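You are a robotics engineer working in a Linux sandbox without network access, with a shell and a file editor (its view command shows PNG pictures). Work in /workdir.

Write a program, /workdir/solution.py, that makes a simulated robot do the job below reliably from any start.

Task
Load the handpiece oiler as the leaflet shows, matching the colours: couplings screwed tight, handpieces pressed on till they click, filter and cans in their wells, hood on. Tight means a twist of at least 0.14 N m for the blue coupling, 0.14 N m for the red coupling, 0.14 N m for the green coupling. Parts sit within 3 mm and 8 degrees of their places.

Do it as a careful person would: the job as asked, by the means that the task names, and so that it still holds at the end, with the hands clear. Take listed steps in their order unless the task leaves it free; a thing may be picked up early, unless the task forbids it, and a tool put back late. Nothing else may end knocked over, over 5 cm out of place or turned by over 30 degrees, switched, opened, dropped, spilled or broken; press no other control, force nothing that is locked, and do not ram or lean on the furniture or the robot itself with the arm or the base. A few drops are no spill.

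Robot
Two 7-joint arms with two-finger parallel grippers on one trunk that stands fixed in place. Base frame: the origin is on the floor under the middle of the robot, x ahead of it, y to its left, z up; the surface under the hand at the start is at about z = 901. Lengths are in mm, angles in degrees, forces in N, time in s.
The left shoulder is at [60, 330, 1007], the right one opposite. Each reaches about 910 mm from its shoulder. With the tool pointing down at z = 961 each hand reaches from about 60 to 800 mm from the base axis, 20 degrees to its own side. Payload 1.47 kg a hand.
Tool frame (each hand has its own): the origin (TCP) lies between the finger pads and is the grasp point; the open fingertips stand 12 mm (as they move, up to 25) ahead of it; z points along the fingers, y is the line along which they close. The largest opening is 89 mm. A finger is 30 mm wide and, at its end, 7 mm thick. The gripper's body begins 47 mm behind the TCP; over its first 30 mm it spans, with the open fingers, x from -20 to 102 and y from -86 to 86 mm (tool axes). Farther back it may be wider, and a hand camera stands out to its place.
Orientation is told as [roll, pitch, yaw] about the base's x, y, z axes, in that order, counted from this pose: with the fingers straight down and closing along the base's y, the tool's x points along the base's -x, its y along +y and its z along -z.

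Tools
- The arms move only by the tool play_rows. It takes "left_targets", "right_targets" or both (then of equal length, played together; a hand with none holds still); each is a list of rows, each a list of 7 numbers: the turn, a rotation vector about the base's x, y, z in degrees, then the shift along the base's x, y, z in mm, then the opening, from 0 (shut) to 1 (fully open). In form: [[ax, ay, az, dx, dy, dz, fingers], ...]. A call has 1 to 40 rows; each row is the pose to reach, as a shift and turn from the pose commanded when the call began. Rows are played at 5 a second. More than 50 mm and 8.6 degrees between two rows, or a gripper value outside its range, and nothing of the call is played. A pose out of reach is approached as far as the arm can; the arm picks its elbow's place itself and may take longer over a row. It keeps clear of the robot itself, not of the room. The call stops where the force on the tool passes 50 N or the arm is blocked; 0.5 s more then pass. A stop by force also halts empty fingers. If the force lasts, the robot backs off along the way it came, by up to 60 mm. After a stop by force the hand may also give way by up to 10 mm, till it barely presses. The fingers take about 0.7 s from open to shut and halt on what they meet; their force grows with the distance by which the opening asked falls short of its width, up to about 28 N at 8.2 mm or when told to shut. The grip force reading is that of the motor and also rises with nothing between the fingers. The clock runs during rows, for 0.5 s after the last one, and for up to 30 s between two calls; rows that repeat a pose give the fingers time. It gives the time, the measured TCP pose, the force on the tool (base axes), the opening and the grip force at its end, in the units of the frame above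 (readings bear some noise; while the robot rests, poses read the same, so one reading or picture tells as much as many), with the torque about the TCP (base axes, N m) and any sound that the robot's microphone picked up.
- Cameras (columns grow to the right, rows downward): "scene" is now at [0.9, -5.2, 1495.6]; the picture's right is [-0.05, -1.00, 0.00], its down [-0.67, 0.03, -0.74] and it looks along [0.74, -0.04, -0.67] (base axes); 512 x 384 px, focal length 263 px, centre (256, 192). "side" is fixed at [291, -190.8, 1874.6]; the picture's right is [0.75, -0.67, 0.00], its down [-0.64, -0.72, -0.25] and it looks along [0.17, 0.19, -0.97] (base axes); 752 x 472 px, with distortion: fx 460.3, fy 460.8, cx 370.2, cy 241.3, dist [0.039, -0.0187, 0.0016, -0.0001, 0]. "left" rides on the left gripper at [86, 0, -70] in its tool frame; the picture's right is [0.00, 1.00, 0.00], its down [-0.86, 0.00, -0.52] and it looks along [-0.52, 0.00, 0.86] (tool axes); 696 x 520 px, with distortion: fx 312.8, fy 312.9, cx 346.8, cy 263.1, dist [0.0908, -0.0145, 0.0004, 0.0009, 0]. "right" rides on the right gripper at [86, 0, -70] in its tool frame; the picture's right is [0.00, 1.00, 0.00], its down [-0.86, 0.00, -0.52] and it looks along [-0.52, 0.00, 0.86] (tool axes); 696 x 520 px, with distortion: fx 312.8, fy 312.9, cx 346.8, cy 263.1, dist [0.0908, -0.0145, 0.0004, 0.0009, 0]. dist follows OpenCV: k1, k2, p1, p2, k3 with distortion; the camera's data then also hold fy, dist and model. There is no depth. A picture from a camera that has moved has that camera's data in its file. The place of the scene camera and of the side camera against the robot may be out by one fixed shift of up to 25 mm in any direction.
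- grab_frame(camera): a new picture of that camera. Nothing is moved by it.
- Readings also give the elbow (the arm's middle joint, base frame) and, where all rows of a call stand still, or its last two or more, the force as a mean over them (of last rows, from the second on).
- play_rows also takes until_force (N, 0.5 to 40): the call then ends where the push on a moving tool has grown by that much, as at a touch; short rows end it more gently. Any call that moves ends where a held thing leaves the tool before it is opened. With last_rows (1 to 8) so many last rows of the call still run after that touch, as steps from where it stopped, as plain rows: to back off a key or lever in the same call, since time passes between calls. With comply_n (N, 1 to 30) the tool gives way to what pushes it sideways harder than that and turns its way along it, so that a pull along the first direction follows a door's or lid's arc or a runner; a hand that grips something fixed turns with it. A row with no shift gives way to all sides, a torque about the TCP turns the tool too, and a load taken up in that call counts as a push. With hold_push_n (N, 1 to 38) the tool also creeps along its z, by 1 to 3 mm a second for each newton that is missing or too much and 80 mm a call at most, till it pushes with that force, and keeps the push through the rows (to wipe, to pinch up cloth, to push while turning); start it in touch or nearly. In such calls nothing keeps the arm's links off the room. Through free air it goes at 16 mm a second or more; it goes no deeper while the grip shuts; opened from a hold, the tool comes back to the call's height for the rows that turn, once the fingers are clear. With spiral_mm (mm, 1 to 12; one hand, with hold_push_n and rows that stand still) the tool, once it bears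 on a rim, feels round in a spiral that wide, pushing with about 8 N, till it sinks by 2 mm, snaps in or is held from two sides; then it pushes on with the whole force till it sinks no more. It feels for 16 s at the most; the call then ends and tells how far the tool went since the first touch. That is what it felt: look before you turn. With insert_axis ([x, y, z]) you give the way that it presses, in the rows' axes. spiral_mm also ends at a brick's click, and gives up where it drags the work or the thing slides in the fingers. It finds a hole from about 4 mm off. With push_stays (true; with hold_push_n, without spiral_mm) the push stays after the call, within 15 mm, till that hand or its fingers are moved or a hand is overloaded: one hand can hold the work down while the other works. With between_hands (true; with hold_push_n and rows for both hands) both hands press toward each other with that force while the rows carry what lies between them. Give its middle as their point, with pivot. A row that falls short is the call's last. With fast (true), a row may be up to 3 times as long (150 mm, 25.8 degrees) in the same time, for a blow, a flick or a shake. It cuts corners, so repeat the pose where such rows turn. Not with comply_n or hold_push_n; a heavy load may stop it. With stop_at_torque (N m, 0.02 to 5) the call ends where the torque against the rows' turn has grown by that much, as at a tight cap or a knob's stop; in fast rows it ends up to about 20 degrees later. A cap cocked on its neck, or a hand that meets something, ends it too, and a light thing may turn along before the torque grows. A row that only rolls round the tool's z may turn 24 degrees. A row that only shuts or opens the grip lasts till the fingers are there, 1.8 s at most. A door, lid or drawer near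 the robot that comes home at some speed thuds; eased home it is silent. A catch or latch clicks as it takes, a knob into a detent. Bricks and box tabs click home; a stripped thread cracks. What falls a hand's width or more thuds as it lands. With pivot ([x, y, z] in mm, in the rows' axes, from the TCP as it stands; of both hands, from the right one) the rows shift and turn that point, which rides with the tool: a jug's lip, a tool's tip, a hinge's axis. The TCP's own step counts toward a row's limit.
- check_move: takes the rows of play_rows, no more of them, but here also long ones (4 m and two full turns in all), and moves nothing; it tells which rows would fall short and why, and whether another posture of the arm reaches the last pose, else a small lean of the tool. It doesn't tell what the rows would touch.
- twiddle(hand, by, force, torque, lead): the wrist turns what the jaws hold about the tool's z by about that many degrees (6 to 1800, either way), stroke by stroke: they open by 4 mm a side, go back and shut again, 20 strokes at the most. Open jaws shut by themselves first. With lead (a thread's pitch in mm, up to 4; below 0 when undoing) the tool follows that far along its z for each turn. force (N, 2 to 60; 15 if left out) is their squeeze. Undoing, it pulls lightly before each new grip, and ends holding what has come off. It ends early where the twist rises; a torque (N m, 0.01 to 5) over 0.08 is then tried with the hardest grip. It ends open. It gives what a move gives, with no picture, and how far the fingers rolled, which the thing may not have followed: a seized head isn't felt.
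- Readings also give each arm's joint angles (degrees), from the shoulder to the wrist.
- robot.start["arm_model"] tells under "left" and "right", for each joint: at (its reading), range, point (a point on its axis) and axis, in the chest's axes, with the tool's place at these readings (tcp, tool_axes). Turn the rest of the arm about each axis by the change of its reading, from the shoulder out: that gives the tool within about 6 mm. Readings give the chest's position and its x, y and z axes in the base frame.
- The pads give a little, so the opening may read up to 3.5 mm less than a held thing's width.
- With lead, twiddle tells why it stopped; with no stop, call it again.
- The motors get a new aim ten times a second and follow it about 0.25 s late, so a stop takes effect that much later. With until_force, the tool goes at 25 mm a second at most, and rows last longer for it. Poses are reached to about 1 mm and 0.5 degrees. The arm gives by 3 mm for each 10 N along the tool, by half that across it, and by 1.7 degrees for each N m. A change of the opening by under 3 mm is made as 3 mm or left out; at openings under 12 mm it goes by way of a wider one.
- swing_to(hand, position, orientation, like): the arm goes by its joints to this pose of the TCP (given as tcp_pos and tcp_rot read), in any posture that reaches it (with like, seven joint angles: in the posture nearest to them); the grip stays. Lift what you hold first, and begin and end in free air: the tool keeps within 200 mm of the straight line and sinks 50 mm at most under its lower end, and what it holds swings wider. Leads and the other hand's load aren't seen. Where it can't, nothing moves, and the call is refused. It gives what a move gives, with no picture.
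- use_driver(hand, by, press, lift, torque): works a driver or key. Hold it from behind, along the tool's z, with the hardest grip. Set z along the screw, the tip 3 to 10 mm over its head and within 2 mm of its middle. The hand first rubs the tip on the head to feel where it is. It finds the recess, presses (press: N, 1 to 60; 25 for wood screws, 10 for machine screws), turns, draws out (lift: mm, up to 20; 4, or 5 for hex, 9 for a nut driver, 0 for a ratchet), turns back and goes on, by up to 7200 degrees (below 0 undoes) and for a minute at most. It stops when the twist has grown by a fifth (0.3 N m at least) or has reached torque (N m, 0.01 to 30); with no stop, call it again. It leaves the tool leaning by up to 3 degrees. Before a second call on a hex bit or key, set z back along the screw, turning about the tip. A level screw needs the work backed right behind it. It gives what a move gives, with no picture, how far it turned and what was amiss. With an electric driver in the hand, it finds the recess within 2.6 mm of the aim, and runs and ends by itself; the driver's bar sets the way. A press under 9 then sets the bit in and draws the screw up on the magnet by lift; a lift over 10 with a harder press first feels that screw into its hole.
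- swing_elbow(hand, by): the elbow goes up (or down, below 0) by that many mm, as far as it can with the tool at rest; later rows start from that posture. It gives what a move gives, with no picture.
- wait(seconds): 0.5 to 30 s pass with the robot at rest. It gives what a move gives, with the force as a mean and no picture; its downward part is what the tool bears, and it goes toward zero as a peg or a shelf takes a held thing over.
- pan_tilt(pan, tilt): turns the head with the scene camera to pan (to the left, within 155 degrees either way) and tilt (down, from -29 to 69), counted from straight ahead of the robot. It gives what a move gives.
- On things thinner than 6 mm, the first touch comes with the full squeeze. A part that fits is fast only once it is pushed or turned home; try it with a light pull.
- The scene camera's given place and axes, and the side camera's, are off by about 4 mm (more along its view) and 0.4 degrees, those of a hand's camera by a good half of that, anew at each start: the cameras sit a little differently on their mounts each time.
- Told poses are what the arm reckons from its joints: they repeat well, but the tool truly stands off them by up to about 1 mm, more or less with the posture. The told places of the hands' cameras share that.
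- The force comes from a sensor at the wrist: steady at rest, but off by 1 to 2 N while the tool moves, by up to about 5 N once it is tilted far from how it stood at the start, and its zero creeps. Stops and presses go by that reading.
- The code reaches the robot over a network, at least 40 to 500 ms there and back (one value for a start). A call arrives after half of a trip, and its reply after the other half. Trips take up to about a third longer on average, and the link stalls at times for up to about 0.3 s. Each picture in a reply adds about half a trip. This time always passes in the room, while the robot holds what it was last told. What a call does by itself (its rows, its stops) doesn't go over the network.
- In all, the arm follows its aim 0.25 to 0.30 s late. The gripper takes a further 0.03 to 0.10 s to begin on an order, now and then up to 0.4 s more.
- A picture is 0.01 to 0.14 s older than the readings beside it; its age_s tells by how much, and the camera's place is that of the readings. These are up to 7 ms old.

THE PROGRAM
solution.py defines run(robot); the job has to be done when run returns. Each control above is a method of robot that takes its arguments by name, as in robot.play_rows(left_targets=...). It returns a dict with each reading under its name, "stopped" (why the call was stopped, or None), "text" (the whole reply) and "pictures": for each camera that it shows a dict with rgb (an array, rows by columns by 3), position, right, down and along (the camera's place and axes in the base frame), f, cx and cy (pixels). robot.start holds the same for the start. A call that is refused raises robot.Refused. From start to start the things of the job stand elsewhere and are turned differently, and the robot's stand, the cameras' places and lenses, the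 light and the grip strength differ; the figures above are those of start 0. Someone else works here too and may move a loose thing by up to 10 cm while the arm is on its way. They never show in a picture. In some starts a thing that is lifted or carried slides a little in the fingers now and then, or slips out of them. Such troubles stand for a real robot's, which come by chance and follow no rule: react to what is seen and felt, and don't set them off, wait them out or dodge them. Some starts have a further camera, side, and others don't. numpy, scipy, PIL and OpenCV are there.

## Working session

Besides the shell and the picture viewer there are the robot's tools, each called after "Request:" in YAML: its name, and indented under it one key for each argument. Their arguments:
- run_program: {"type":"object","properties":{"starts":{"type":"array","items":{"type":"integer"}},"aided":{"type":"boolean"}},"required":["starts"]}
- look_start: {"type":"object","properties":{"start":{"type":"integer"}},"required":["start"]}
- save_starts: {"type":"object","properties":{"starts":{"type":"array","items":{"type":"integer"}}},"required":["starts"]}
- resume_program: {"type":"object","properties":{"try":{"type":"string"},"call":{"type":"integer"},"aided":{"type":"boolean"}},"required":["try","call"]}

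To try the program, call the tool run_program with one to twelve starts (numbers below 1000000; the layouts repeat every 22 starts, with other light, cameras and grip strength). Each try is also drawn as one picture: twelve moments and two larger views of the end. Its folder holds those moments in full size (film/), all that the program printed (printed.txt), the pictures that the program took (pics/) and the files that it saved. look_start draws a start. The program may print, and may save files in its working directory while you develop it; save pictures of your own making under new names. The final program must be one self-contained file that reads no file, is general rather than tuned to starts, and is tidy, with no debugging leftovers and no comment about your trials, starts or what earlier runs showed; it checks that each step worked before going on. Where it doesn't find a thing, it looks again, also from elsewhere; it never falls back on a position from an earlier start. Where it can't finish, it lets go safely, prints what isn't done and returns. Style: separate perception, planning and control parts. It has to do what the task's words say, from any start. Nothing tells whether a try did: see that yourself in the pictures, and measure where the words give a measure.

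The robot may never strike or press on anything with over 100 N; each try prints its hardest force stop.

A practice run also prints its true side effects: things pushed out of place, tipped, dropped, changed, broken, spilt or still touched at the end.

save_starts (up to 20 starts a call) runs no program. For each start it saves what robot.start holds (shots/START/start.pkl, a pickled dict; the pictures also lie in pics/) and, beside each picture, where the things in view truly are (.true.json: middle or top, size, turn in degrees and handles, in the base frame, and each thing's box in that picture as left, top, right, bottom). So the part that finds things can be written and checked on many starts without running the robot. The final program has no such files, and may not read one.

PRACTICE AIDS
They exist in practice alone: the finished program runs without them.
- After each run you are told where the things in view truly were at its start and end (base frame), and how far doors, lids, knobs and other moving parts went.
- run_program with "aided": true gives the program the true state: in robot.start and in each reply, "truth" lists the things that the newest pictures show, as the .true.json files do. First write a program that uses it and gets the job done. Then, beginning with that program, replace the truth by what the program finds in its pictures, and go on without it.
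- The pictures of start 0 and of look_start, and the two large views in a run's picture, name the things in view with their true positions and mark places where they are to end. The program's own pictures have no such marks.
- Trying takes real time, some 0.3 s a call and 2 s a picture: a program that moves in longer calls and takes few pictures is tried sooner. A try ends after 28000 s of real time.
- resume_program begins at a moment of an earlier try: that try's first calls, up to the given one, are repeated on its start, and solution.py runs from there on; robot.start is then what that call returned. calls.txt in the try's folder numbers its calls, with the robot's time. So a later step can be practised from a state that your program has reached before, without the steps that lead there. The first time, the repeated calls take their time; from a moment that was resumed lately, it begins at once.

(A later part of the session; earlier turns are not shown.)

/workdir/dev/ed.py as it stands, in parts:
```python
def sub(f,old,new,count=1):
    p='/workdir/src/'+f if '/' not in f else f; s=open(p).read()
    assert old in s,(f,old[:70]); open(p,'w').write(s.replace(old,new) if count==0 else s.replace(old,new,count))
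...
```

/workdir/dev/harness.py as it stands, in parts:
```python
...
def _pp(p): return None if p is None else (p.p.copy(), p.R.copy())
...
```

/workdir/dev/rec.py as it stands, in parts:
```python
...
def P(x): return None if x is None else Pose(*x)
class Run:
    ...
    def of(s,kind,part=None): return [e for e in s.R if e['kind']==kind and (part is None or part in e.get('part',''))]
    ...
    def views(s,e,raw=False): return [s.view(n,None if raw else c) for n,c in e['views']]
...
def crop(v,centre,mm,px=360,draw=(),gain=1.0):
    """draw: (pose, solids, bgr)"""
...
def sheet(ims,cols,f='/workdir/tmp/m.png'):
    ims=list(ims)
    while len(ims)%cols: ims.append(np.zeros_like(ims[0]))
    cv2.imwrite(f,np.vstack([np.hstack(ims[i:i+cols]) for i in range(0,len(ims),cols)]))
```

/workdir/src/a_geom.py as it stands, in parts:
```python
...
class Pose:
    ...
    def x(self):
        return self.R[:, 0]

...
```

```bash
cd /workdir && cat src/q_plan.py
```

```text
ARM_RADIUS = 70.0
ROOMY = 8.0


@lru_cache(maxsize=64)
def hand_clouds(gap):
    """The hand as clouds of points, each with the distance that it has to keep from things."""
    fingers = finger_boxes(gap)
    return ([(box.skin(7), 1.2) for box in fingers[:2]] + [(box.skin(11), 1.5) for box in fingers[2:]]
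            + [(solid.skin(16), 4.0) for solid in PALM])


def part_clouds(part, in_tool):
    return [(in_tool.at(solid.skin()), 1.0) for solid in part.solids]


def slack(clouds, places, axes, things, most):
    """For many poses: by how much the clouds clear the things, up to most. Below 0 they are too near."""
    least = np.broadcast_to(most, len(places)).astype(float)
    for points, margin in clouds:
        middle = points.mean(0)
        radius = np.linalg.norm(points - middle, axis=1).max()
        live = np.flatnonzero(least > -ROOMY)
        middles = places[live] + axes[live] @ middle
        for thing in things if len(live) else ():
            local = thing.pose.local(middles)
            hub, extent = local.mean(0), norm(np.ptp(local, axis=0))
            keep = margin + thing.margin
            for solid in thing.solids:
                if solid.distance(hub) - extent - radius - keep > least.max():
                    continue
                near = live[solid.distance(local) - radius - keep < least[live]]
                if len(near):
                    cloud = thing.pose.local(places[near, None] + points @ axes[near].transpose(0, 2, 1))
                    least[near] = np.minimum(least[near], solid.distance(cloud).min(1) - keep)
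    return np.maximum(least, -ROOMY)


def arm_slack(arm, q, things):
    balls = arm.balls(q)
    return np.min([t.distance(balls).min(1) - t.margin for t in things], 0) - ARM_RADIUS


def arm_as_thing(arm, q, tool, gap):
    """An arm with its hand, as something for the other arm and its camera to get round."""
    joints = tool.local(arm.spine(q)[0])
    links = [rod("white", a - 45 * unit(b - a), b + 45 * unit(b - a), 58) for a, b in zip(joints, joints[1:])]
    return Thing("arm", finger_boxes(gap) + PALM + links, tool, margin=25)


class Grips:
    """The ways to hold a part: tool poses in its frame, for each style of grip at each spin about its axis."""

    def __init__(self, part):
        tip = fingertip(part.width)
        radius = part.width / 2
        flat_sided = part.kind not in ("coupling", "handpiece", "filter", "can")
        depths = (14.6, 18, 22) if flat_sided else sorted({radius - 9.5, radius - 6, radius - 2, max(radius - 2, 14.6)})
        shank = np.outer(np.arange(*part.shank, 0.5), UP)
        enough = min(20, 0.7 * np.ptp(part.shank))
        tools, quality, back = [], [], []
        for lean, height, depth in itertools.product(range(-90, 91, 10), part.finger_heights, depths):
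            R = tool_down(0, lean)
            side = 1 if lean >= 0 else -1
            corners = np.array([[-PAD_HALF_WIDTH, 0, tip], [PAD_HALF_WIDTH, 0, tip]]) @ R.T
            tool = Pose([side * (depth - (side * corners[:, 0]).max()), 0, height - corners[:, 2].min()], R)
            x, _, z = tool.local(shank).T
            held = 0.5 * np.sum((np.abs(x) < PAD_HALF_WIDTH - 2) & (z < tip - 1.5) & (z > tip - PAD_LENGTH + 2))
            in_palm = slack(hand_clouds(part.width)[8:], tool.p[None], R[None], [Thing("", part.solids, Pose(), 0)], 1)
            if held >= 0.45 * enough and in_palm[0] > 0 and (lean or depth >= 13):
                tools.append(tool)
                quality.append(min(held / enough, 1) + 0.3 * min(depth / 12, 1))
                back.append(max(55, part.height - height + 20))
        spins = [Pose(R=turn(a * UP)) for a in range(0, 360, 180 if flat_sided else 15)]
        self.shape = (len(tools), len(spins))
        self.places, self.axes = stacked([spin @ tool for tool in tools for spin in spins])
        self.quality = np.array(quality)
        self.back = np.repeat(back, len(spins))


def by_its_ends(part):
    """A lying part taken as an upright block, whose two ends the fingers are to hold."""
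    radius = part.width / 2
    pose = Pose(part.pose.at(part.height / 2 * UP), axes_along(UP, np.cross(part.pose.z, UP)))
    pose.p[2] = lowest_point(part, part.pose)
    block = Box(part.colour, (-radius, -part.height / 2, 0), (radius, part.height / 2, 2 * radius))
    return Part(part.name, [block], pose, kind=f"lying {part.kind}", width=part.height, shank=(radius - 4, radius + 4),
                finger_heights=(2.2, 6))


@dataclass
class Hold:
    """Where a hand works on a part: its pose there, drawn back from it, and with the part lifted."""
    side: str
    pose: Pose
    back: Pose
    back_joints: np.ndarray
    lifted: Pose
    lifted_joints: np.ndarray
    width: float
    opening: float


class Holds:
    """Many tool poses, each rated for each arm by the room round it and the ease of reaching it."""

    def __init__(self, arms, places, axes, back, lift, gaps, things, usable=True):
        self.places, self.axes, self.lift, self.gaps = places, axes, lift * UP, gaps
        self.back = np.reshape(back, (-1, 1)) * unit(UP - axes[:, :, 2])
        self.room = np.where(usable, ROOMY, -ROOMY)
        for gap, shift in ([(max(gaps), share * self.back) for share in (0, 0.3, 0.6, 1)]
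                           + [(min(gaps), share * self.lift) for share in (0, 0.5, 1)]):
            self.room = slack(hand_clouds(gap), places + shift, axes, things, self.room)
            self.room[self.room < 0] = -ROOMY
        self.merit, self.joints = {}, {}
        for side, arm in arms.items():
            self.merit[side] = np.full(len(places), -np.inf)
            self.joints[side] = np.zeros((2, len(places), 7))
            free = np.flatnonzero(self.room >= 0)
            if len(free):
                self._reach(side, arm, free, things)

    def _reach(self, side, arm, free, things):
        q, ease = arm.solve(self.places[free], self.axes[free])
        for k, shift in enumerate((self.back, self.lift)):
            self.joints[side][k, free], there = arm.track(q, (self.places + shift)[free], self.axes[free])
            ease = np.minimum(ease, there)
        lean = np.degrees(np.arccos(np.clip(-self.axes[free, 2, 2], -1, 1)))
        stretch = np.linalg.norm(self.places[free] - arm.shoulder, axis=1)
        merit = (0.4 * self.room[free] / ROOMY + 1.5 * np.minimum(ease, 0.4) - lean / 150 - stretch / 1500
                 - np.abs(q[:, 6]) / 2000 - np.abs(self.axes[free, 2, 1]))
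        self.merit[side][free] = np.where((ease >= 0) & (arm_slack(arm, q, things) >= 0), merit, -np.inf)

    def hold(self, side, index):
        pose = Pose(self.places[index], self.axes[index])
        back_joints, lifted_joints = self.joints[side][:, index]
        return Hold(side, pose, pose.shifted(self.back[index]), back_joints, pose.shifted(self.lift), lifted_joints,
                    min(self.gaps), max(self.gaps))

    def best(self):
        side = max(self.merit, key=lambda s: self.merit[s].max())
        index = self.merit[side].argmax()
        return self.hold(side, index) if np.isfinite(self.merit[side][index]) else None


@dataclass
class Move:
    """One hand takes a part and sets it down elsewhere."""
    part: Part
    take: Hold
    leave: Hold
    merit: float
    to_seat: bool = False


class Planner:
    """Chooses grips, places to change a grip, viewpoints and routes."""

    def __init__(self, room, arms):
        self.room, self.arms = room, arms
        self.grips = {}

    def next_move(self, part):
        """The move that takes a part to its seat, or else a step nearer to that; None if there is none."""
        cloth = [t for t in self.room.fixed if t.name == "cloth"]
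        move = self._advance(part, 16, []) or self._advance(part, 8, []) or self._advance(part, 10, cloth)
        if move:
            return move
        near = self.loose_near(part.centre, part)
        for blocking in [[other] for other in near[:3]] + [near[:2], near]:
            if blocking and self._advance(part, 8, cloth + blocking):
                return self.move_away(blocking, part.centre)
        return None

    def _advance(self, part, spare, ignored):
        things = self.room.things(part, *ignored)
        takes = self._holds(part, part.pose, spare, things)
        if takes.best():
            seat = self._holds(part, self.room.seat_of(part).shifted(part.rest * UP), spare, things)
            move = self._pair(part, takes, seat)
            if move:
                return replace(move, to_seat=True)
            move = self._regrip(part, takes, seat, spare, things)
            if move:
                return move
        return self._lay_anew(part, takes, spare, things) if abs(part.pose.z[2]) < 0.8 else None

    def loose_near(self, point, but):
        """The loose parts round a point, the nearest first."""
        loose = [p for p in self.room.parts if p is not but and p.pose is not None and not self.room.at_seat(p)]
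        return sorted((p for p in loose if p.distance(point) < 170), key=lambda p: p.distance(point))

    def move_away(self, parts, point):
        """A move that takes one of these parts away from a point."""
        for part in parts:
            things = self.room.things(part)
            takes = self._holds(part, part.pose, 10, things)
            for spot in self._free_spots(part, point)[:6] if takes.best() else ():
                move = self._pair(part, takes, self._holds(part, self._resting(part, spot, part.pose.R), 10, things))
                if move:
                    return move
        return None

    def _holds(self, part, pose, spare, things):
        if part.kind not in self.grips:
            self.grips[part.kind] = Grips(part)
        grips = self.grips[part.kind]
        axes = pose.R @ grips.axes
        usable = (np.abs(axes[:, 2, 1]) < 0.55) & (axes[:, 2, 2] < -0.15)
        return Holds(self.arms, pose.at(grips.places), axes, grips.back, self.lift(part, pose),
                     (part.width, part.width + spare), things, usable)

    def lift(self, part, pose):
        """How far a part has to go straight up to be free."""
        over_handpieces = part.kind == "hood" and self.room.oiler.distance(pose.p) < 25
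        return part.solids[1].high[2] + 5 if over_handpieces else 45.0

    def _pair(self, part, takes, leaves):
        """The best grip that works at both ends; a round part may be spun in between."""
        grips = self.grips[part.kind]
        spins = grips.shape[1]
        same = np.where(np.eye(spins), 0, 0 if part.kind in ("coupling", "filter", "can", "hood") else -np.inf)
        moves = []
        for side in self.arms:
            a, b = (holds.merit[side].reshape(grips.shape) for holds in (takes, leaves))
            merit = grips.quality[:, None, None] + a[:, :, None] + b[:, None] + same
            style, i, j = np.unravel_index(merit.argmax(), merit.shape)
            if np.isfinite(merit.max()):
                moves.append(Move(part, takes.hold(side, style * spins + i), leaves.hold(side, style * spins + j),
                                  merit.max()))
        return max(moves, key=lambda move: move.merit, default=None)

    def _free_spots(self, part, shun=None):
        """Bare places on the table in front of the robot, the roomiest and most central first."""
        spots = np.array([[x, y, self.room.table.pose.p[2]] for x in (310, 350, 390, 430) for y in range(-300, 301, 60)])
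        free = np.min([t.distance(spots + 5 * UP) + 50 * (t is self.room.board)
                       for t in self.room.things(part, self.room.table)], 0)
        if shun is not None:
            free = np.minimum(free, np.linalg.norm(spots - shun, axis=1) - 90)
        order = np.argsort(0.15 * np.linalg.norm(spots[:, :2] - [400, 0], axis=1) - np.minimum(free, 120))
        return spots[order][free[order] > (130 if part.kind == "hood" else 85)]

    @staticmethod
    def _resting(part, spot, R):
        pose = Pose(spot - level(R[:, 2]) * part.height / 2, R)
        return pose.shifted((spot[2] - lowest_point(part, pose)) * UP)

    def _regrip(self, part, takes, seat, spare, things):
        """A move that stands the part on a free spot from where it can go to its seat."""
        options = []
        for spot in self._free_spots(part)[:10]:
            for yaw in (0, 60, -60) if part.kind in ("handpiece", "hood") else (0,):
                there = self._holds(part, Pose(spot, turn(yaw * UP)), spare, things)
                first, second = self._pair(part, takes, there), self._pair(part, there, seat)
                if first and second:
                    options.append((first.merit + second.merit, first))
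            if len(options) >= 3:
                break
        return max(options, key=lambda option: option[0])[1] if options else None

    def _lay_anew(self, part, takes, spare, things):
        """A move that lays a lying part on a free spot with its top toward a shoulder, as is best for standing it up."""
        seat = self.room.seat_of(part).p
        shoulders = sorted((arm.shoulder for arm in self.arms.values()), key=lambda shoulder: norm(shoulder - seat))
        ways = [(part, takes, turn_onto(part.pose.z, unit(level(part.pose.z))) @ part.pose.R)]
        if part.height + spare < WIDEST_GAP:
            block = by_its_ends(part)
            ways.append((block, self._holds(block, block.pose, spare, things), block.pose.R))
        ways = [way for way in ways if way[1].best()]
        for shoulder, spot in itertools.product(shoulders, self._free_spots(part)[:6]):
            spin = turn((azimuth(shoulder - spot) - azimuth(part.pose.z)) * UP)
            moves = [self._pair(held, holds, self._holds(held, self._resting(held, spot, spin @ R), spare, things))
                     for held, holds, R in ways]
            if any(moves):
                return replace(max(filter(None, moves), key=lambda move: move.merit), part=part)
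        return None

    def put_aside(self, side, part, tool):
        """A hold for setting a held part down on a free spot, standing or lying as is nearer to how it is held."""
        flat = min((UP, unit(level(part.pose.z))), key=lambda axis: angle_between(axis, part.pose.z))
        R = turn_onto(part.pose.z, flat) @ part.pose.R
        tools = [self._resting(part, spot, turn(yaw * UP) @ R) @ part.pose.inv() @ tool
                 for spot in self._free_spots(part)[:8] for yaw in range(0, 360, 30)]
        holds = (Holds({side: self.arms[side]}, *stacked([t.shifted(rise * UP) for t in tools]), part.height, 45,
                       (part.width, part.width + 16), self.room.things(part)).best() for rise in (4, 20) if tools)
        return next(filter(None, holds), None)

    def can_set_down(self, side, part, tool, goal):
        return Holds({side: self.arms[side]}, *stacked([tool]), 40, 0, (part.width, part.width + 8),
                     self.room.things(part)).best() is not None

    def screwing_hold(self, coupling):
        """A hold straight over a coupling on its stud, and the longest stroke that the wrist has room for."""
        sides = np.arange(0, 360, 15)
        point = self.room.seat_of(coupling).p + (6 + fingertip(coupling.width)) * UP
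        holds = Holds(self.arms, *stacked([Pose(point, tool_down(a)) for a in sides]), 45, 0,
                      (coupling.width, coupling.width + 14), self.room.things(coupling))
        merits = dict(holds.merit)
        for stroke in (120, 90, 60, 30):
            swept = range(-stroke // 15, 1)
            for side, merit in merits.items():
                arm = self.arms[side]
                wrist_free = np.abs(holds.joints[side][0, :, 6] + stroke * arm.axes[6] @ arm.tool.z) < 140
                holds.merit[side] = np.where(wrist_free, np.mean([np.roll(merit, -k) for k in swept], 0), -np.inf)
            if holds.best():
                return holds.best(), stroke
        return None, 0

    def pressing_hold(self, handpiece):
        """A hold with the shut fingertips on the crown of a handpiece that sits on its coupling."""
        crown = handpiece.pose.at(self.room.scale * CROWN)
        tools = [Pose(crown - fingertip(0) * R[:, 2], R)
                 for R in (tool_down(a, lean) for a in range(0, 360, 15) for lean in (0, 4, 8, 12, 16, 20))]
        return Holds(self.arms, *stacked(tools), 25, 0, (0,), self.room.things(handpiece)).best()


def viewpoints(arm, joints, mount, target, slopes, earlier, things, subject):
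    """Tool poses with postures from which the hand's camera sees a point freely, and from other sides than before.

    slopes is the range of angles from the vertical, earlier are the cameras' places so far. The best come first.
    """
    in_picture = unit([(x, y, 1) for x, y in ((0, 0.35), (0, 0.05), (0, -0.3), (-0.35, -0.3), (0.35, -0.3))])
    tools = [tool_down(side, lean) for side in range(0, 360, 15) for lean in (-30, -15, 0, 15, 30, 45, 60)]
    options = [(R, -R @ mount.R @ ray, distance) for R in tools for ray in in_picture for distance in (220, 270, 330, 400)]
    axes, backs, distances = (np.array(column) for column in zip(*options))
    slope = np.degrees(np.arccos(backs[:, 2]))
    axes, backs, distances = (a[(slope > slopes[0]) & (slope < slopes[1])] for a in (axes, backs, distances))
    places = target + distances[:, None] * backs - axes @ mount.p
    lines = target + backs[:, None] * np.linspace(25, distances, 30).T[..., None]
    in_sight = np.min([t.distance(lines).min(1) for t in things
                       if t is not subject and t.name not in ("table", "board", "peg")], 0)
    room = slack(hand_clouds(WIDEST_GAP), places, axes, things, np.where(in_sight > -3, 50, -ROOMY))
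    free = np.flatnonzero(room > 20)
    if not len(free):
        return []
    q, ease = arm.solve(places[free], axes[free])
    apart = np.degrees(np.arccos(np.clip(backs[free] @ unit(np.reshape(earlier, (-1, 3)) - target).T, -1, 1)))
    merit = (np.minimum(in_sight[free], 18) / 12 + apart.min(1, initial=60) / 40 + np.minimum(ease, 0.4) + room[free] / 100
             - np.abs(q - joints).max(1) / 400 - np.abs(q[:, 4]) / 150 - distances[free] / 250)
    merit[(ease < 0.1) | (arm_slack(arm, q, things) < 20) | (q[:, 5] < 15)] = -np.inf
    return [(Pose(places[free[k]], axes[free[k]]), q[k]) for k in np.argsort(-merit)[:30:6] if np.isfinite(merit[k])]


def route(arm, start, goal, clouds, things, keep_up=None):
    """Postures to swing through from start to goal, as clear of things as can be; None if there is no way.

    keep_up is a direction in the tool frame that has to stay near the vertical.
    """
    def costs(nodes, pairs):
        legs = [np.linspace(nodes[i], nodes[j], int(np.abs(nodes[i] - nodes[j]) @ [10, 10, 6, 8, 4, 4, 2] / 20) + 4)
                for i, j in pairs]
        q = np.vstack(legs)
        _, _, places, axes = arm.forward(q)
        room = np.minimum(slack(clouds, places, axes, things, 45), arm_slack(arm, q, things) + 15)
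        tipped = np.zeros(len(q)) if keep_up is None else np.degrees(np.arccos(np.clip((axes @ keep_up)[:, 2], -1, 1)))
        for leg in np.split(np.arange(len(q)), np.cumsum([len(leg) for leg in legs])[:-1]):
            ends, gone = leg[[0, -1]], 0.5 * np.maximum(np.arange(len(leg)) - 5, 0) - 1
            needed = np.minimum(np.minimum(room[ends[0]] + gone, room[ends[1]] + gone[::-1]), 14)
            fine = (room[leg] >= needed).all() and (room[leg] < -2).sum() < 6 and tipped[leg].max() < tipped[ends].max() + 12
            yield 15 + len(leg) + (((45 - room[leg]) / 10) ** 2).sum() if fine else np.inf

    def stopovers():
        ends = arm.forward([start, goal])[2]
        for share in (0, 1, 0.35, 0.65):
            q, place = start + share * (goal - start), ends[0] + share * (ends[1] - ends[0])
            inward = unit(level(arm.shoulder - place))
            shifts = ((60, 0), (130, 0), (60, 70), (130, 100), (210, 0), (210, 140))[::1 if share in (0, 1) else 3]
            places = np.array([place + rise * UP + pull * inward for rise, pull in shifts])
            axes = np.tile(arm.pose(q).R, (len(places), 1, 1))
            postures, ease = arm.track(np.tile(q, (len(places), 1)), places, axes, steps=10)
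            yield from postures[(ease > -0.7) & arm.allows(postures) & (slack(clouds, places, axes, things, 20) > 14)]

    def straightened(a, b):
        """The postures after a up to b, with more between them where the tool's way is much bent."""
        places = arm.forward(np.linspace(a, b, 7))[2]
        stray = np.linalg.norm(places - np.linspace(places[0], places[-1], 7), axis=1).max()
        if stray < 90 and places[:, 2].min() > places[[0, -1], 2].min() - 20:
            return [b]
        return straightened(a, (a + b) / 2) + straightened((a + b) / 2, b)

    if next(costs([start, goal], [(0, 1)])) < 130:
        return straightened(start, goal)
    nodes = [start, goal, *stopovers()]
    pairs = list(itertools.combinations(range(len(nodes)), 2))
    graph = np.full((len(nodes), len(nodes)), np.inf)
    graph[tuple(np.transpose(pairs))] = list(costs(nodes, pairs))
    onward = dijkstra(graph, directed=False, indices=1, return_predecessors=True)[1]
    if onward[0] < 0:
        return None
    way, at = [], 0
    while at != 1:
        way += straightened(nodes[at], nodes[onward[at]])
        at = onward[at]
    return way
```

```bash
cd /workdir && cat dev/harness.py dev/rec.py dev/only_look.py dev/only_a.py dev/lg.sh dev/moved.py dev/build.sh dev/ed.py; cat src/p_kin.py
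```

```text
# ---------------------------------------------------------------- dev harness (not in the final program)
import pickle as _pk, time as _time, traceback as _tb, functools as _ft
np.set_printoptions(precision=1, suppress=True, linewidth=200)
_print = print
_T = {}; _J = []; _N = [0]; _REC = []
def _log(*a):
    with open('log.txt', 'a') as f: _print(*a, file=f)
def print(*a):
    _log('!!', _N[0], *a)
def _upd(r):
    for t in r.get('truth') or []:
        if 'size' in t: _T[t['name'].replace('-ringed', '')] = dict(t, n=_N[0])
def _pp(p): return None if p is None else (p.p.copy(), p.R.copy())
def _state():
    j = _J[0]; r = j.room
    d = dict(n=_N[0], truth=dict(_T), readings={k: v for k, v in j.hands['left'].link.readings.items() if k not in ('pictures', 'text', 'truth')},
             hands={s: dict(mount=_pp(h.mount), told=_pp(h.told_mount), load=h.load and h.load.name, lit=_pp(h.load_in_tool), aim=_pp(h.aim), opening=h.opening) for s, h in j.hands.items()})
    if r:
        d.update(oiler=_pp(r.oiler.pose), scale=r.scale, parts={p.name: (_pp(p.pose), p.done) for p in r.parts},
                 fixed=[(t.name, _pp(t.pose), t.margin, [(type(s).__name__, s.colour, s.low, s.high) + ((s.radius,) if isinstance(s, Round) else ()) for s in t.solids]) for t in r.fixed if t.name != 'oiler'])
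    return d
def _rec(kind, **k):
    with open('rec.pkl', 'ab') as f: _pk.dump(dict(_state(), kind=kind, **k), f)
_call0, _pic0 = Link.call, Link.picture
def _call(self, control, **a):
    h = a.get('hand') or ('left' if 'left_targets' in a else 'right')
    _N[0] += 1
    try: r = _call0(self, control, **a)
    except Trouble as e: _log(_N[0], 'REFUSED', e, np.array(a.get('position', 0)), np.array(a.get('like', 0))); _N[0] -= 0; raise
    _upd(r)
    if control != 'wait' or r.get('heard'):
        o = {k: v for k, v in a.items() if k not in ('hand', 'position', 'orientation', 'like') and not k.endswith('targets')}
        x = {k: v for k, v in r.items() if not k.startswith(('left', 'right', 'chest', 'head', 'time', 'text', 'stopped', 'truth', 'pictures'))}
        rows = a.get(h + '_targets')
        _log(_N[0], '%.0f' % r['time'], h[0], control[:5], np.array(rows[-1][3:6]) if rows else '', o or '', 'at', r[h + '_tcp_pos'], r[h + '_tcp_rot'],
             *(('F', r[h + '_force'], r[h + '_wrist_torque']) if control != 'swing_to' else ('q', np.round(r[h + '_joint angles']).astype(int))), 'gap', r[h + '_finger_gap'], (r['stopped'] or '')[:110], x or '')
    return r
def _pic(self, camera):
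    _N[0] += 1
    r = self.robot.grab_frame(camera=camera); _upd(r); _log(_N[0], 'PIC', camera)
    p = dict(r['pictures'][camera]); p['n'] = _N[0]
    _rec('pic', cam=camera)
    return p
Link.call, Link.picture = _call, _pic
_vi = View.__init__
def _vinit(self, p): _vi(self, p); self.n = p.get('n')
View.__init__ = _vinit
_ji = Job.__init__
def _jinit(self, robot): _J[:] = [self]; _ji(self, robot); _upd(robot.start); _rec('init', model=robot.start['arm_model'])
Job.__init__ = _jinit
def _cmp(part, pose):
    if pose is None: return 'None'
    r = _J[0].room; t = _T.get(part.name)
    c = np.vstack([pose.at(s.corners(24)) for s in part.solids]); l = np.vstack([s.corners(24) for s in part.solids])
    mid = pose.at((l.min(0) + l.max(0)) / 2)
    s = 'foot %s tilt %.1f az %.0f yaw %.1f' % (pose.p, angle_between(pose.z, UP), azimuth(pose.z), azimuth(pose.x))
    if norm(level(pose.p - r.seat_of(part).p)) < 20: s += ' seatoff %s' % r.seat_of(part).local(pose.p)
    if t: s += ' | TRUE(%d) err %s tilt %s yaw %.0f' % (t['n'], mid - t['centre'], t['tilt'], wrap(t['yaw'] + 90))
    return s
def _wrapf(owner, name, say):
    f = owner[name] if isinstance(owner, dict) else getattr(owner, name)
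    def g(*a, **k):
        t0 = _time.process_time(); pre = say(None, *a, **k) if getattr(say, 'pre', 0) else None
        r = f(*a, **k); m = say([r], *a, **k)
        if m: _log('   ', name, m, '(%.1fs)' % (_time.process_time() - t0))
        return r
    if isinstance(owner, dict): owner[name] = g
    else: setattr(owner, name, g)
def _pre(f): f.pre = 1; return f
def _hs(h): return 'None' if not h else '%s lean %d cam %d open %d' % (h.side[0], angle_between(h.pose.z, -UP), azimuth(h.pose.x), h.opening)
_G = globals()
_wrapf(Room, 'find', _pre(lambda r, self, part, views, *a: _rec('find', part=part.name, views=[(v.n, _pp(v.camera)) for v in views]) if r is None else '%s %s' % (part.name, _cmp(part, r[0]))))
_wrapf(_G, 'find_held', _pre(lambda r, sights, part, tool, *a: _rec('held', part=part.name, views=[(v.n, _pp(v.camera)) for v, _ in sights], tool=_pp(tool)) if r is None else
       '%s sure %.2f slid %s %.1f %s' % (part.name, r[0][1], tool.R.T @ (r[0][0].p - part.pose.p), angle_between(r[0][0].z, part.pose.z), _cmp(part, r[0][0]))))
def _anch(r, view, oiler, things):
    if r is None: view.before = view.camera; return
    return 'pic %s %s shift %s' % (view.n, r[0], (view.camera @ view.before.inv()).at(oiler.pose.at([0, 0, 50])) - oiler.pose.at([0, 0, 50]))
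_wrapf(_G, 'anchor', _pre(_anch))
_wrapf(_G, 'find_oiler', lambda r, *a: str(r[0] and (r[0][0].p, round(azimuth(r[0][0].x), 1), round(r[0][1], 3))))
_wrapf(_G, 'find_mount', lambda r, *a: '%s %.2f' % (r[0][0].p, r[0][1]))
_wrapf(_G, 'find_seated', lambda r, *a: 'sure %.2f' % r[0][1])
_wrapf(_G, 'find_part', lambda r, *a: 'sure %.2f' % r[0][1] if r[0][1] < .6 else '')
_wrapf(_G, 'find_surroundings', lambda r, *a: str([(t.name, t.pose.p.round(), np.round(t.solids[0].low), np.round(t.solids[0].high)) for t in r[0]]).replace('array', ''))
_wrapf(_G, 'route', lambda r, arm, a, b, *x: '' if r[0] else (_rec('route', a=a, b=b, y=arm.shoulder[1]), 'NONE %s %s' % (a, b))[1])
_wrapf(_G, 'viewpoints', lambda r, *a: '' if r[0] else 'NONE')
_wrapf(Room, 'recheck', lambda r, *a: r[0] and str([p.name for p in r[0]]))
_wrapf(Planner, 'next_move', _pre(lambda r, self, part, *a: _rec('plan', part=part.name) if r is None else 'NONE' if not r[0] else '%s: %s -> %s seat %s merit %.1f' % (r[0].part.name, _hs(r[0].take), _hs(r[0].leave), r[0].to_seat, r[0].merit)))
_wrapf(Job, 'load', _pre(lambda r, self, part: (_rec('load', part=part.name), _log('======', _N[0], part.name))[0] if r is None else 'DONE ' + part.name))
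_run = run
def run(robot):
    t0 = _time.time()
    try: _run(robot)
    except BaseException: _log('!! CRASH', _tb.format_exc()[-900:])
    j = _J[0]
    print('calls', _N[0], 'sim %.0f s' % j.hands['left'].link.readings['time'], 'real %.0f s' % (_time.time() - t0), 'cpu %.0f' % _time.process_time(), 'done', j.room and sum(p.done for p in j.room.parts))
import sys,pickle,glob,json,os
sys.path[:0]=['/workdir/tmp']
import lib
from lib import *
np.set_printoptions(precision=1,suppress=True,linewidth=190)
def P(x): return None if x is None else Pose(*x)
class Run:
    def __init__(s,name):
        s.dir=name if name.startswith('/') else sorted(glob.glob(f'/workdir/runs/{name}'))[-1]; s.R=[]
        with open(s.dir+'/rec.pkl','rb') as f:
            while True:
                try: s.R.append(pickle.load(f))
                except EOFError: break
        s.start=int(s.dir.split('start')[1])
        d=pickle.load(open('/workdir/shots/0/start.pkl','rb')); r=s.R[0]['readings']
        model=s.R[0].get('model') or d['arm_model']
        s.arms={h:Arm(model[h],Pose(r['chest position'],np.array(r['chest axes']).T)) for h in('left','right')}
        s.files=sorted(f for f in glob.glob(s.dir+'/pics/*.png') if not os.path.basename(f).startswith('000'))
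        s.files.sort(key=lambda f:int(os.path.basename(f).split('_')[0]))
        pics=s.of('pic'); s.pic={e['n']:(e,f) for e,f in zip(pics,s.files[-len(pics):])} if len(s.files)>=len(pics) else {e['n']:(e,f) for e,f in zip(pics,s.files)}
    def of(s,kind,part=None): return [e for e in s.R if e['kind']==kind and (part is None or part in e.get('part',''))]
    def at(s,n,kind=None): return [e for e in s.R if e['n']<=n and kind in(None,e['kind'])][-1]
    def view(s,n,cam=None):
        e,f=s.pic[n]; p=json.load(open(f[:-4]+'.json')); p['rgb']=cv2.imread(f)[:,:,::-1].copy()
        v=View(p); h=s.R[-1]['hands'][e['cam']]; v.raw=p['rgb']; v.n=n; v.tool=v.told@P(h['told']).inv(); v.side=e['cam']
        v.ride_on(v.tool,P(h['mount']),e['readings'][e['cam']+'_finger_gap'])
        if cam is not None: v.camera=P(cam)
        return v
    def views(s,e,raw=False): return [s.view(n,None if raw else c) for n,c in e['views']]
    def room(s,e):
        r=Room.__new__(Room); r.scale=e['scale']
        r.oiler=Thing('oiler',[x.scaled(r.scale) for x in OILER_MARKS+OILER_BODY],P(e['oiler']),margin=0)
        F=[Thing(n,[getattr(lib,x[0])(*x[1:]) for x in S],P(p),m) for n,p,m,S in e['fixed']]
        r.table,r.board=F[:2]; r.fixed=F[:2]+[r.oiler]+F[2:]; r.parts=make_parts(r.scale)
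        for p in r.parts: p.pose,p.done=P(e['parts'][p.name][0]),e['parts'][p.name][1]
        r.P={p.name:p for p in r.parts}
        return r
    def tool(s,e,h): return Pose(e['readings'][h+'_tcp_pos'],tool_axes(e['readings'][h+'_tcp_rot']))
    def q(s,e,h): return np.array(e['readings'][h+'_joint angles'])
    def armthing(s,e,h): return arm_as_thing(s.arms[h],s.q(e,h),s.tool(e,h),e['readings'][h+'_finger_gap'])
def crop(v,centre,mm,px=360,draw=(),gain=1.0):
    """draw: (pose, solids, bgr)"""
    c=v.project(centre); r=mm*v.focal[0]/v.camera.local(centre)[2]; k=px/(2*r)
    up=unit(v.project(centre+UP*5)-c) if angle_between(v.camera.p-centre,UP)>20 else np.array([0,-1.])
    A=k*np.array([[-up[1],up[0]],[-up[0],-up[1]]]); M=np.column_stack([A,px/2-A@c])
    im=cv2.warpAffine(np.clip(v.raw[:,:,::-1]*gain,0,255).astype(np.uint8),M,(px,px),flags=cv2.INTER_CUBIC)
    for pose,solids,col in draw:
        for so in solids:
            pts=outline(v,pose,so.corners(),2.5)[0] if not isinstance(so,np.ndarray) else so
            for q in v.project(pose.at(pts))@A.T+M[:,2]: cv2.circle(im,tuple(np.round(q*8).astype(int)),6,col,-1,cv2.LINE_AA,3)
    cv2.putText(im,str(v.n),(3,14),0,.5,(0,0,255),1); return im
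def sheet(ims,cols,f='/workdir/tmp/m.png'):
    ims=list(ims)
    while len(ims)%cols: ims.append(np.zeros_like(ims[0]))
    cv2.imwrite(f,np.vstack([np.hstack(ims[i:i+cols]) for i in range(0,len(ims),cols)]))
def _only(self, part):
    if part.lost:
        t = _T.get(part.name)
        if not t: return
        part.pose = Pose(np.array(t['centre']) - part.height / 2 * UP); part.lost = False
    views = self.look_at(self.nearest_hand(part.centre), part.centre, (20, 52), part)
    for p in self.room.recheck(views): p.lost = False
    self.room.update(part, views)
Job.load = _only
_load1 = Job.load
def _only(self, part):
    if part.kind in ('filter', 'can', 'hood'): _load1(self, part)
Job.load = _only
_tr = [0]
_rec1 = Job.recover
def _recover(self):
    _tr[0] += 1
    if _tr[0] > 3: raise RuntimeError('too much trouble')
    _rec1(self)
Job.recover = _recover
#!/bin/sh
# lg.sh run from to [all]: compact log between two call numbers
awk -v a=$2 -v b=$3 '{ if ($1+0>0) n=$1+0; if (n>=a && n<=b) print }' /workdir/runs/$1/log.txt | { if [ -z "$4" ]; then grep -v "PIC\|play_ \[0. 0. 0.\]  at.*gap 8[89]\| swing .*gap [0-9.]*  $"; else cat; fi; } | sed -E 's/stopped in row ([0-9]+) \((left|right) hand\): the force on the tool changed.*/STOPF/; s/\{.until_force.: ([0-9]+).0\}/uf\1/; s/ \([0-9.]+s\)$//; s/, / /g; s/  +/ /g; s/\[ /[/g; s/ \]/]/g; s/swing_to was refused: it found no way there; nothing moved//; s/(F \[[^]]*\]) \[[^]]*\]/\1/' | cut -c1-190
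import sys; sys.path[:0]=['/workdir/dev']
from rec import *
for name in sys.argv[1:]:
  for d in sorted(glob.glob('/workdir/runs/'+name)):
    r=Run(d); last={}; out=[]; cur=''
    for e in r.R:
        if e['kind']=='load': cur=e['part']
        for n,t in e['truth'].items():
            if n in last and n!=cur and t['n']!=last[n]['n'] and (norm(np.subtract(t['centre'],last[n]['centre']))>(6.5 if t['n']<12 else 1.8) or abs(t['tilt']-last[n]['tilt'])>30 or (n=='handpiece oiler' and t['yaw']!=last[n]['yaw'])):
                out.append('%s %d-%d %s'%(n,last[n]['n'],t['n'],np.subtract(t['centre'],last[n]['centre']).astype(int)))
            last[n]=t
    print(os.path.basename(d),'; '.join(out))
#!/bin/sh
# build.sh [extra files...]: solution.py with the dev harness
cd /workdir; cat src/[a-y]_*.py > tmp/lib.py; cat tmp/lib.py dev/harness.py "$@" > solution.py; python3 -c "import solution" && python3 -m pyflakes tmp/lib.py 2>/dev/null
def sub(f,old,new,count=1):
    p='/workdir/src/'+f if '/' not in f else f; s=open(p).read()
    assert old in s,(f,old[:70]); open(p,'w').write(s.replace(old,new) if count==0 else s.replace(old,new,count))
def between(f,a,b,new):
    p='/workdir/src/'+f if '/' not in f else f; s=open(p).read()
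    i=s.index(a); j=s.index(b,i+1) if b else len(s); open(p,'w').write(s[:i]+new+s[j:])
# ======================================================================================
# Planning
# ======================================================================================

class Arm:
    """Kinematics of one arm, from the model that the robot tells."""

    REACH_WEIGHT = 250.0

    def __init__(self, model, chest):
        self.zero = np.array(model["at"], float)
        self.low, self.high = np.array(model["range"], float).T
        self.points = chest.at(model["point"])
        self.axes = unit(np.array(model["axis"], float) @ chest.R.T)
        x, _, z = np.array(model["tool_axes"], float) @ chest.R.T
        self.tool = Pose(chest.at(model["tcp"]), axes_along(z, x))
        self.shoulder = self.points[0]
        self.skew = np.array([np.cross(np.eye(3), a) for a in self.axes])
        self.skew2 = self.skew @ self.skew

    def forward(self, q):
        """For postures (n, 7): the joints' points and axes, and the tool's place and axes."""
        angles = np.radians(np.atleast_2d(q) - self.zero)
        n = len(angles)
        turns = (np.eye(3) + np.sin(angles)[..., None, None] * self.skew
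                 + (1 - np.cos(angles))[..., None, None] * self.skew2)
        R, t = np.tile(np.eye(3), (n, 1, 1)), np.zeros((n, 3))
        points, axes = np.empty((n, 7, 3)), np.empty((n, 7, 3))
        for i in range(7):
            points[:, i] = R @ self.points[i] + t
            axes[:, i] = R @ self.axes[i]
            R = R @ turns[:, i]
            t = points[:, i] - R @ self.points[i]
        return points, axes, R @ self.tool.p + t, R @ self.tool.R

    def pose(self, q):
        _, _, p, R = self.forward(q)
        return Pose(p[0], R[0])

    def _linearised(self, q, goal_p, goal_R):
        points, axes, p, R = self.forward(q)
        J = np.concatenate([np.cross(axes, p[:, None] - points) / self.REACH_WEIGHT, axes], 2).transpose(0, 2, 1)
        twist = Rotation.from_matrix(goal_R @ R.transpose(0, 2, 1)).as_rotvec()
        return J, np.concatenate([(goal_p - p) / self.REACH_WEIGHT, twist], 1)

    def _stepped(self, q, goal_p, goal_R, steps, free=(1,) * 7):
        q = np.array(q, float)
        for _ in range(steps):
            J, error = self._linearised(q, goal_p, goal_R)
            J = J * free
            error *= np.minimum(1, 0.45 / np.maximum(np.linalg.norm(error, axis=1, keepdims=True), 1e-9))
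            gram = J @ J.transpose(0, 2, 1) + (1e-3 + 0.1 * (error ** 2).sum(1))[:, None, None] * np.eye(6)
            q += np.degrees((J.transpose(0, 2, 1) @ np.linalg.solve(gram, error[..., None]))[..., 0])
        return q

    def track(self, q, goal_p, goal_R, steps=6):
        """Postures that reach the goals with the least joint travel from q, and how easy each is.

        The ease is below 0 where a goal is missed, and grows with the distance from limits and singular postures.
        """
        q = self._stepped(q, goal_p, goal_R, steps)
        return q, self.ease(q, goal_p, goal_R)

    def ease(self, q, goal_p, goal_R):
        J, error = self._linearised(q, goal_p, goal_R)
        agility = np.sqrt(np.maximum(np.linalg.eigvalsh(J @ J.transpose(0, 2, 1))[:, 0], 0))
        room = np.minimum(q - self.low, self.high - q).min(1)
        ease = np.minimum((agility - 0.09) / 0.15, (room - 6) / 25)
        return np.where(np.linalg.norm(error, axis=1) < 0.006, np.minimum(ease, 1), -1.0)

    def allows(self, q):
        return ((q > self.low + 3) & (q < self.high - 3)).all(1)

    def solve(self, goal_p, goal_R):
        """Elbow-up postures for the goals, and their ease."""
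        goal_p, goal_R = np.atleast_2d(goal_p), np.reshape(goal_R, (-1, 3, 3))
        q, ease = self._solved(goal_p, goal_R, [0, 10, 0, 90, 0, 80, 0])
        awkward = np.flatnonzero(((ease < 0) | (np.abs(q[:, 4]) > 90)) & (goal_R[:, 2, 2] > -0.75))
        if len(awkward):
            other, other_ease = self._solved(goal_p[awkward], goal_R[awkward], [0, 10, 0, 125, 0, -35, 0])
            bent, other_bent = (np.abs(a[:, 4]) + np.abs(a[:, 5] - 80) for a in (q[awkward], other))
            better = np.where(ease[awkward] < 0, other_bent < 200, (other_ease >= 0) & (other_bent < bent))
            q[awkward[better]], ease[awkward[better]] = other[better], other_ease[better]
        return q, ease

    def _solved(self, goal_p, goal_R, seed):
        wrist = goal_p - 247 * goal_R[:, :, 2] - self.shoulder
        q = np.tile(np.array(seed, float), (len(goal_p), 1))
        q[:, 0] = np.sign(self.axes[0, 2]) * np.degrees(np.arctan2(wrist[:, 1], wrist[:, 0]))
        _, axes, _, R = self.forward(q)
        rest = Rotation.from_matrix(goal_R @ R.transpose(0, 2, 1)).as_quat()
        q[:, 6] = wrap(np.degrees(2 * np.arctan2((rest[:, :3] * axes[:, 6]).sum(1), rest[:, 3])))
        q = self._stepped(q, goal_p, goal_R, 12, free=(1, 1, 0, 1, 1, 1, 1))
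        q[:, 6] = wrap(q[:, 6])
        return self.track(q, goal_p, goal_R, 3)

    def spine(self, q):
        """Points along the middle of the arm, from the shoulder to the wrist."""
        points, axes, _, _ = self.forward(q)
        shoulder, upper, elbow, wrist = (points[:, i] for i in (1, 2, 3, 5))
        bend = wrist + axes[:, 4] * ((elbow - wrist) * axes[:, 4]).sum(1, keepdims=True)
        return np.stack([shoulder, upper, elbow, bend, wrist], 1)

    def balls(self, q):
        """Middles of balls of ARM_RADIUS that together enclose the arm."""
        shoulder, upper, elbow, bend, wrist = self.spine(q).transpose(1, 0, 2)
        return np.concatenate([np.linspace(shoulder, upper, 4, axis=1)[:, 1:], elbow[:, None],
                               np.linspace(bend, wrist, 8, axis=1)], 1)
```

```bash
cd /workdir && python3 dev/moved.py '013*'; for d in runs/013*; do echo == $d; grep -E "None|NONE|REFUSED|recheck|!!|CRASH" $d/log.txt | cut -c1-150 | head -20; done
```

```text
013_start11 
013_start17 
013_start19 red coupling 65-68 [ 2 -1  0]; green coupling 65-68 [ 4 -4  1]
013_start2 
013_start21 
013_start23 red coupling 33-36 [-3  1  0]; green coupling 33-36 [-1  2  0]
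013_start3 green handpiece 57-61 [ 0 -2  0]
013_start32 
013_start4 
013_start6 
013_start7 
013_start9 
== runs/013_start11
    find blue coupling None (1.0s)
    find blue coupling None (1.1s)
    recheck ['blue coupling'] (0.1s)
    find blue coupling None (0.2s)
    find red coupling None (0.4s)
    find red handpiece None (0.5s)
!! 102 calls 102 sim 171 s real 235 s cpu 34 done 0
== runs/013_start17
    find green coupling None (0.9s)
    find green coupling None (0.9s)
    recheck ['green coupling'] (0.1s)
    find green coupling None (0.5s)
!! 94 calls 94 sim 143 s real 212 s cpu 31 done 0
== runs/013_start19
    find green coupling None (0.7s)
    find green coupling None (0.7s)
    recheck ['cleaner can'] (0.1s)
    recheck ['green coupling'] (0.1s)
    find green coupling None (0.5s)
    find red handpiece None (0.8s)
!! 97 calls 97 sim 163 s real 211 s cpu 31 done 0
== runs/013_start2
    find mist filter None (2.0s)
    find green coupling None (0.9s)
    find mist filter None (2.0s)
    find green coupling None (0.9s)
    recheck ['splash hood'] (0.1s)
    recheck ['green coupling'] (0.1s)
    recheck ['red coupling'] (0.1s)
    recheck ['blue coupling', 'green coupling'] (0.1s)
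!! 100 calls 100 sim 162 s real 207 s cpu 32 done 0
== runs/013_start21
    find blue coupling None (1.3s)
    find red coupling None (1.1s)
    find blue coupling None (1.2s)
    find red coupling None (1.2s)
    recheck ['blue coupling'] (0.1s)
    find blue coupling None (0.4s)
    recheck ['red coupling'] (0.1s)
    find green coupling None (0.5s)
    find green handpiece None (0.0s)
!! 100 calls 100 sim 167 s real 232 s cpu 35 done 0
== runs/013_start23
    find red coupling None (0.4s)
    recheck ['blue coupling'] (0.1s)
    find red handpiece None (0.8s)
    find green handpiece None (0.8s)
!! 97 calls 97 sim 167 s real 223 s cpu 31 done 0
== runs/013_start3
    find red coupling None (1.1s)
    find red coupling None (1.2s)
    find blue coupling None (0.5s)
    recheck ['red coupling'] (0.1s)
    find green handpiece None (0.8s)
!! 109 calls 109 sim 210 s real 267 s cpu 36 done 0
== runs/013_start32
    find blue coupling None (1.2s)
    find red coupling None (1.1s)
    find green coupling None (1.2s)
    find blue coupling None (1.2s)
    find red coupling None (1.2s)
    find green coupling None (1.2s)
    recheck ['blue coupling'] (0.1s)
    find blue coupling None (0.4s)
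    recheck ['red coupling'] (0.1s)
    find red coupling None (0.5s)
    recheck ['green coupling'] (0.1s)
    find green coupling None (0.4s)
    recheck ['red handpiece'] (0.1s)
!! 99 calls 99 sim 174 s real 227 s cpu 35 done 0
== runs/013_start4
    find green coupling None (0.4s)
    find blue handpiece None (0.7s)
    find red handpiece None (0.6s)
!! 90 calls 90 sim 166 s real 204 s cpu 29 done 0
== runs/013_start6
!! 96 calls 96 sim 159 s real 219 s cpu 31 done 0
== runs/013_start7
    find blue coupling None (0.5s)
    find red coupling None (0.5s)
    recheck ['green handpiece'] (0.1s)
!! 93 calls 93 sim 160 s real 207 s cpu 30 done 0
== runs/013_start9
    find blue coupling None (1.0s)
    find blue coupling None (1.1s)
    recheck ['blue coupling'] (0.1s)
    find blue coupling None (0.5s)
!! 108 calls 108 sim 180 s real 238 s cpu 35 done 0
```

```bash
cd /workdir && python3 - <<'E'
import sys; sys.path[:0]=['dev']
from ed import *
sub('/workdir/dev/rec.py',"for p in r.parts: p.pose,p.done=P(e['parts'][p.name][0]),e['parts'][p.name][1]","r.mistaken=[]\n        for p in r.parts: x=e['parts'][p.name]; p.pose,p.done=P(x[0]),x[1]; p.lost=x[2] if len(x)>2 else p.pose is None")
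sub('/workdir/dev/harness.py',"(_pp(p.pose), p.done)","(_pp(p.pose), p.done, p.lost)")
E
sh dev/mk.sh; grep -E "find|==|recheck" runs/013_start4/log.txt | cut -c1-170; cat runs/013_start4/log.txt | grep -c PIC
```

```text
    find_mount [ 85.5  -0.4 -73.1] 0.11 (0.5s)
    find_mount [ 83.4  -0.6 -68. ] 0.12 (0.4s)
    find_oiler (array([659.6, -83.6, 905.4]), -2.3, np.float64(0.971)) (1.0s)
    find_surroundings [('cloth', ([660., -84., 905.]), ([-160., -646.,   -8.]), ([ 206., -340.,   37.])), ('cloth', ([660., -84., 905.]), ([-106.,  392.,   -8.]), ([140.,
    find splash hood foot [747.2 122.8 905.4] tilt 0.0 az 0 yaw -2.3 | TRUE(27) err [-0.8  0.8 -0.6] tilt 0 yaw -2 (0.6s)
    find cleaner can foot [656.6 155.2 905.4] tilt 0.0 az 0 yaw 0.0 | TRUE(27) err [-0.4  0.2  0.2] tilt 0 yaw 88 (0.7s)
    find oil can foot [601.   77.6 905.4] tilt 0.0 az 0 yaw 0.0 | TRUE(27) err [-0.  -0.4  0.2] tilt 0 yaw 140 (0.7s)
    find blue handpiece foot [ 562.5 -324.2  905.4] tilt 0.0 az 0 yaw -114.0 | TRUE(27) err [-127.9  -97.4   -3.8] tilt 0 yaw -27 (1.6s)
    find red handpiece foot [ 683.9 -289.9  905.4] tilt 0.0 az 0 yaw -3.0 | TRUE(27) err [ 1.3 -0.1 -3.8] tilt 0 yaw -2 (1.4s)
    find green handpiece foot [ 464.3 -178.5  905.4] tilt 0.0 az 0 yaw -180.0 | TRUE(27) err [-223.2  172.5   -3.8] tilt 0 yaw 23 (1.7s)
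    find mist filter foot [580.2 184.4 905.4] tilt 0.0 az 0 yaw -0.0 | TRUE(27) err [0.2 0.4 0.4] tilt 0 yaw 115 (1.1s)
    find_part sure 0.32 (0.5s)
    find_part sure 0.42 (0.5s)
    find blue coupling foot [ 560.5 -315.3  933.9] tilt 90.0 az -94 yaw 85.5 | TRUE(27) err [ 3.3  2.7 15.9] tilt 90 yaw -20 (1.0s)
    find red coupling foot [ 580.5 -221.6  917.9] tilt 90.0 az -112 yaw 68.0 | TRUE(27) err [ 0.1  0.6 -0.1] tilt 90 yaw -18 (0.7s)
    find green coupling foot [ 457.6 -174.   910.2] tilt 90.0 az -20 yaw 160.1 | TRUE(27) err [-0.4  0.2  0.2] tilt 90 yaw 72 (0.6s)
    find_part sure 0.54 (0.2s)
    find blue coupling foot [ 560.8 -320.7  913.8] tilt 90.0 az -104 yaw 74.8 | TRUE(33) err [ 0.6 -2.1 -4.2] tilt 90 yaw -20 (0.2s)
    find red coupling foot [ 578.3 -221.2  917.9] tilt 90.0 az -106 yaw -106.1 | TRUE(39) err [-0.5  0.5 -0.1] tilt 90 yaw -18 (0.2s)
    find_part sure 0.26 (0.2s)
    find_part sure 0.07 (0.2s)
    find green coupling None (0.4s)
    find_part sure 0.32 (0.4s)
    find_part sure 0.29 (0.4s)
    find blue handpiece None (0.7s)
    find_part sure 0.17 (0.2s)
    find_part sure 0.06 (0.4s)
    find red handpiece None (0.6s)
    find green handpiece foot [ 680.4 -354.5  905.4] tilt 0.0 az 0 yaw 46.0 | TRUE(63) err [-1.2 -1.  -3.8] tilt 0 yaw 23 (0.3s)
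    find mist filter foot [579.6 184.3 905.4] tilt 0.0 az 0 yaw 0.0 | TRUE(70) err [-0.4  0.3  0.4] tilt 0 yaw 115 (0.3s)
    find cleaner can foot [656.7 155.  905.4] tilt 0.0 az 0 yaw 0.0 | TRUE(76) err [-0.3 -0.   0.2] tilt 0 yaw 88 (0.2s)
    find oil can foot [600.8  77.2 905.4] tilt 0.0 az 0 yaw 0.0 | TRUE(82) err [-0.2 -0.8  0.2] tilt 0 yaw 140 (0.2s)
    find splash hood foot [747.4 122.  905.4] tilt 0.0 az 0 yaw -2.6 | TRUE(88) err [-0.6 -0.  -0.6] tilt 0 yaw -2 (0.2s)
28
```

```bash
cd /workdir && cat > dev/fails.py <<'E'
import sys; sys.path[:0]=['/workdir/dev']
from rec import *
ims=[]
for a in sys.argv[1:]:
    run,name=a.split(':'); r=Run(run); e=[x for x in r.of('find') if x['part'].replace(' ','').startswith(name)][-1]
    t=e['truth'][e['part']]; c=np.array(t['centre'])
    if 'handp' in e['part']: c[2]-=30
    for v in r.views(e)[-2:]:
        im=crop(v,c,70,300); cv2.putText(im,a,(40,14),0,.5,(0,0,255),1); ims.append(im)
sheet(ims,6)
E
python3 dev/fails.py 013_start11:bluec 013_start11:redc 013_start11:redh 013_start17:greenc 013_start19:greenc 013_start19:redh 013_start21:bluec 013_start21:greenc 013_start21:greenh 013_start32:bluec 013_start32:redc 013_start9:bluec
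```

```text
(no output)
```

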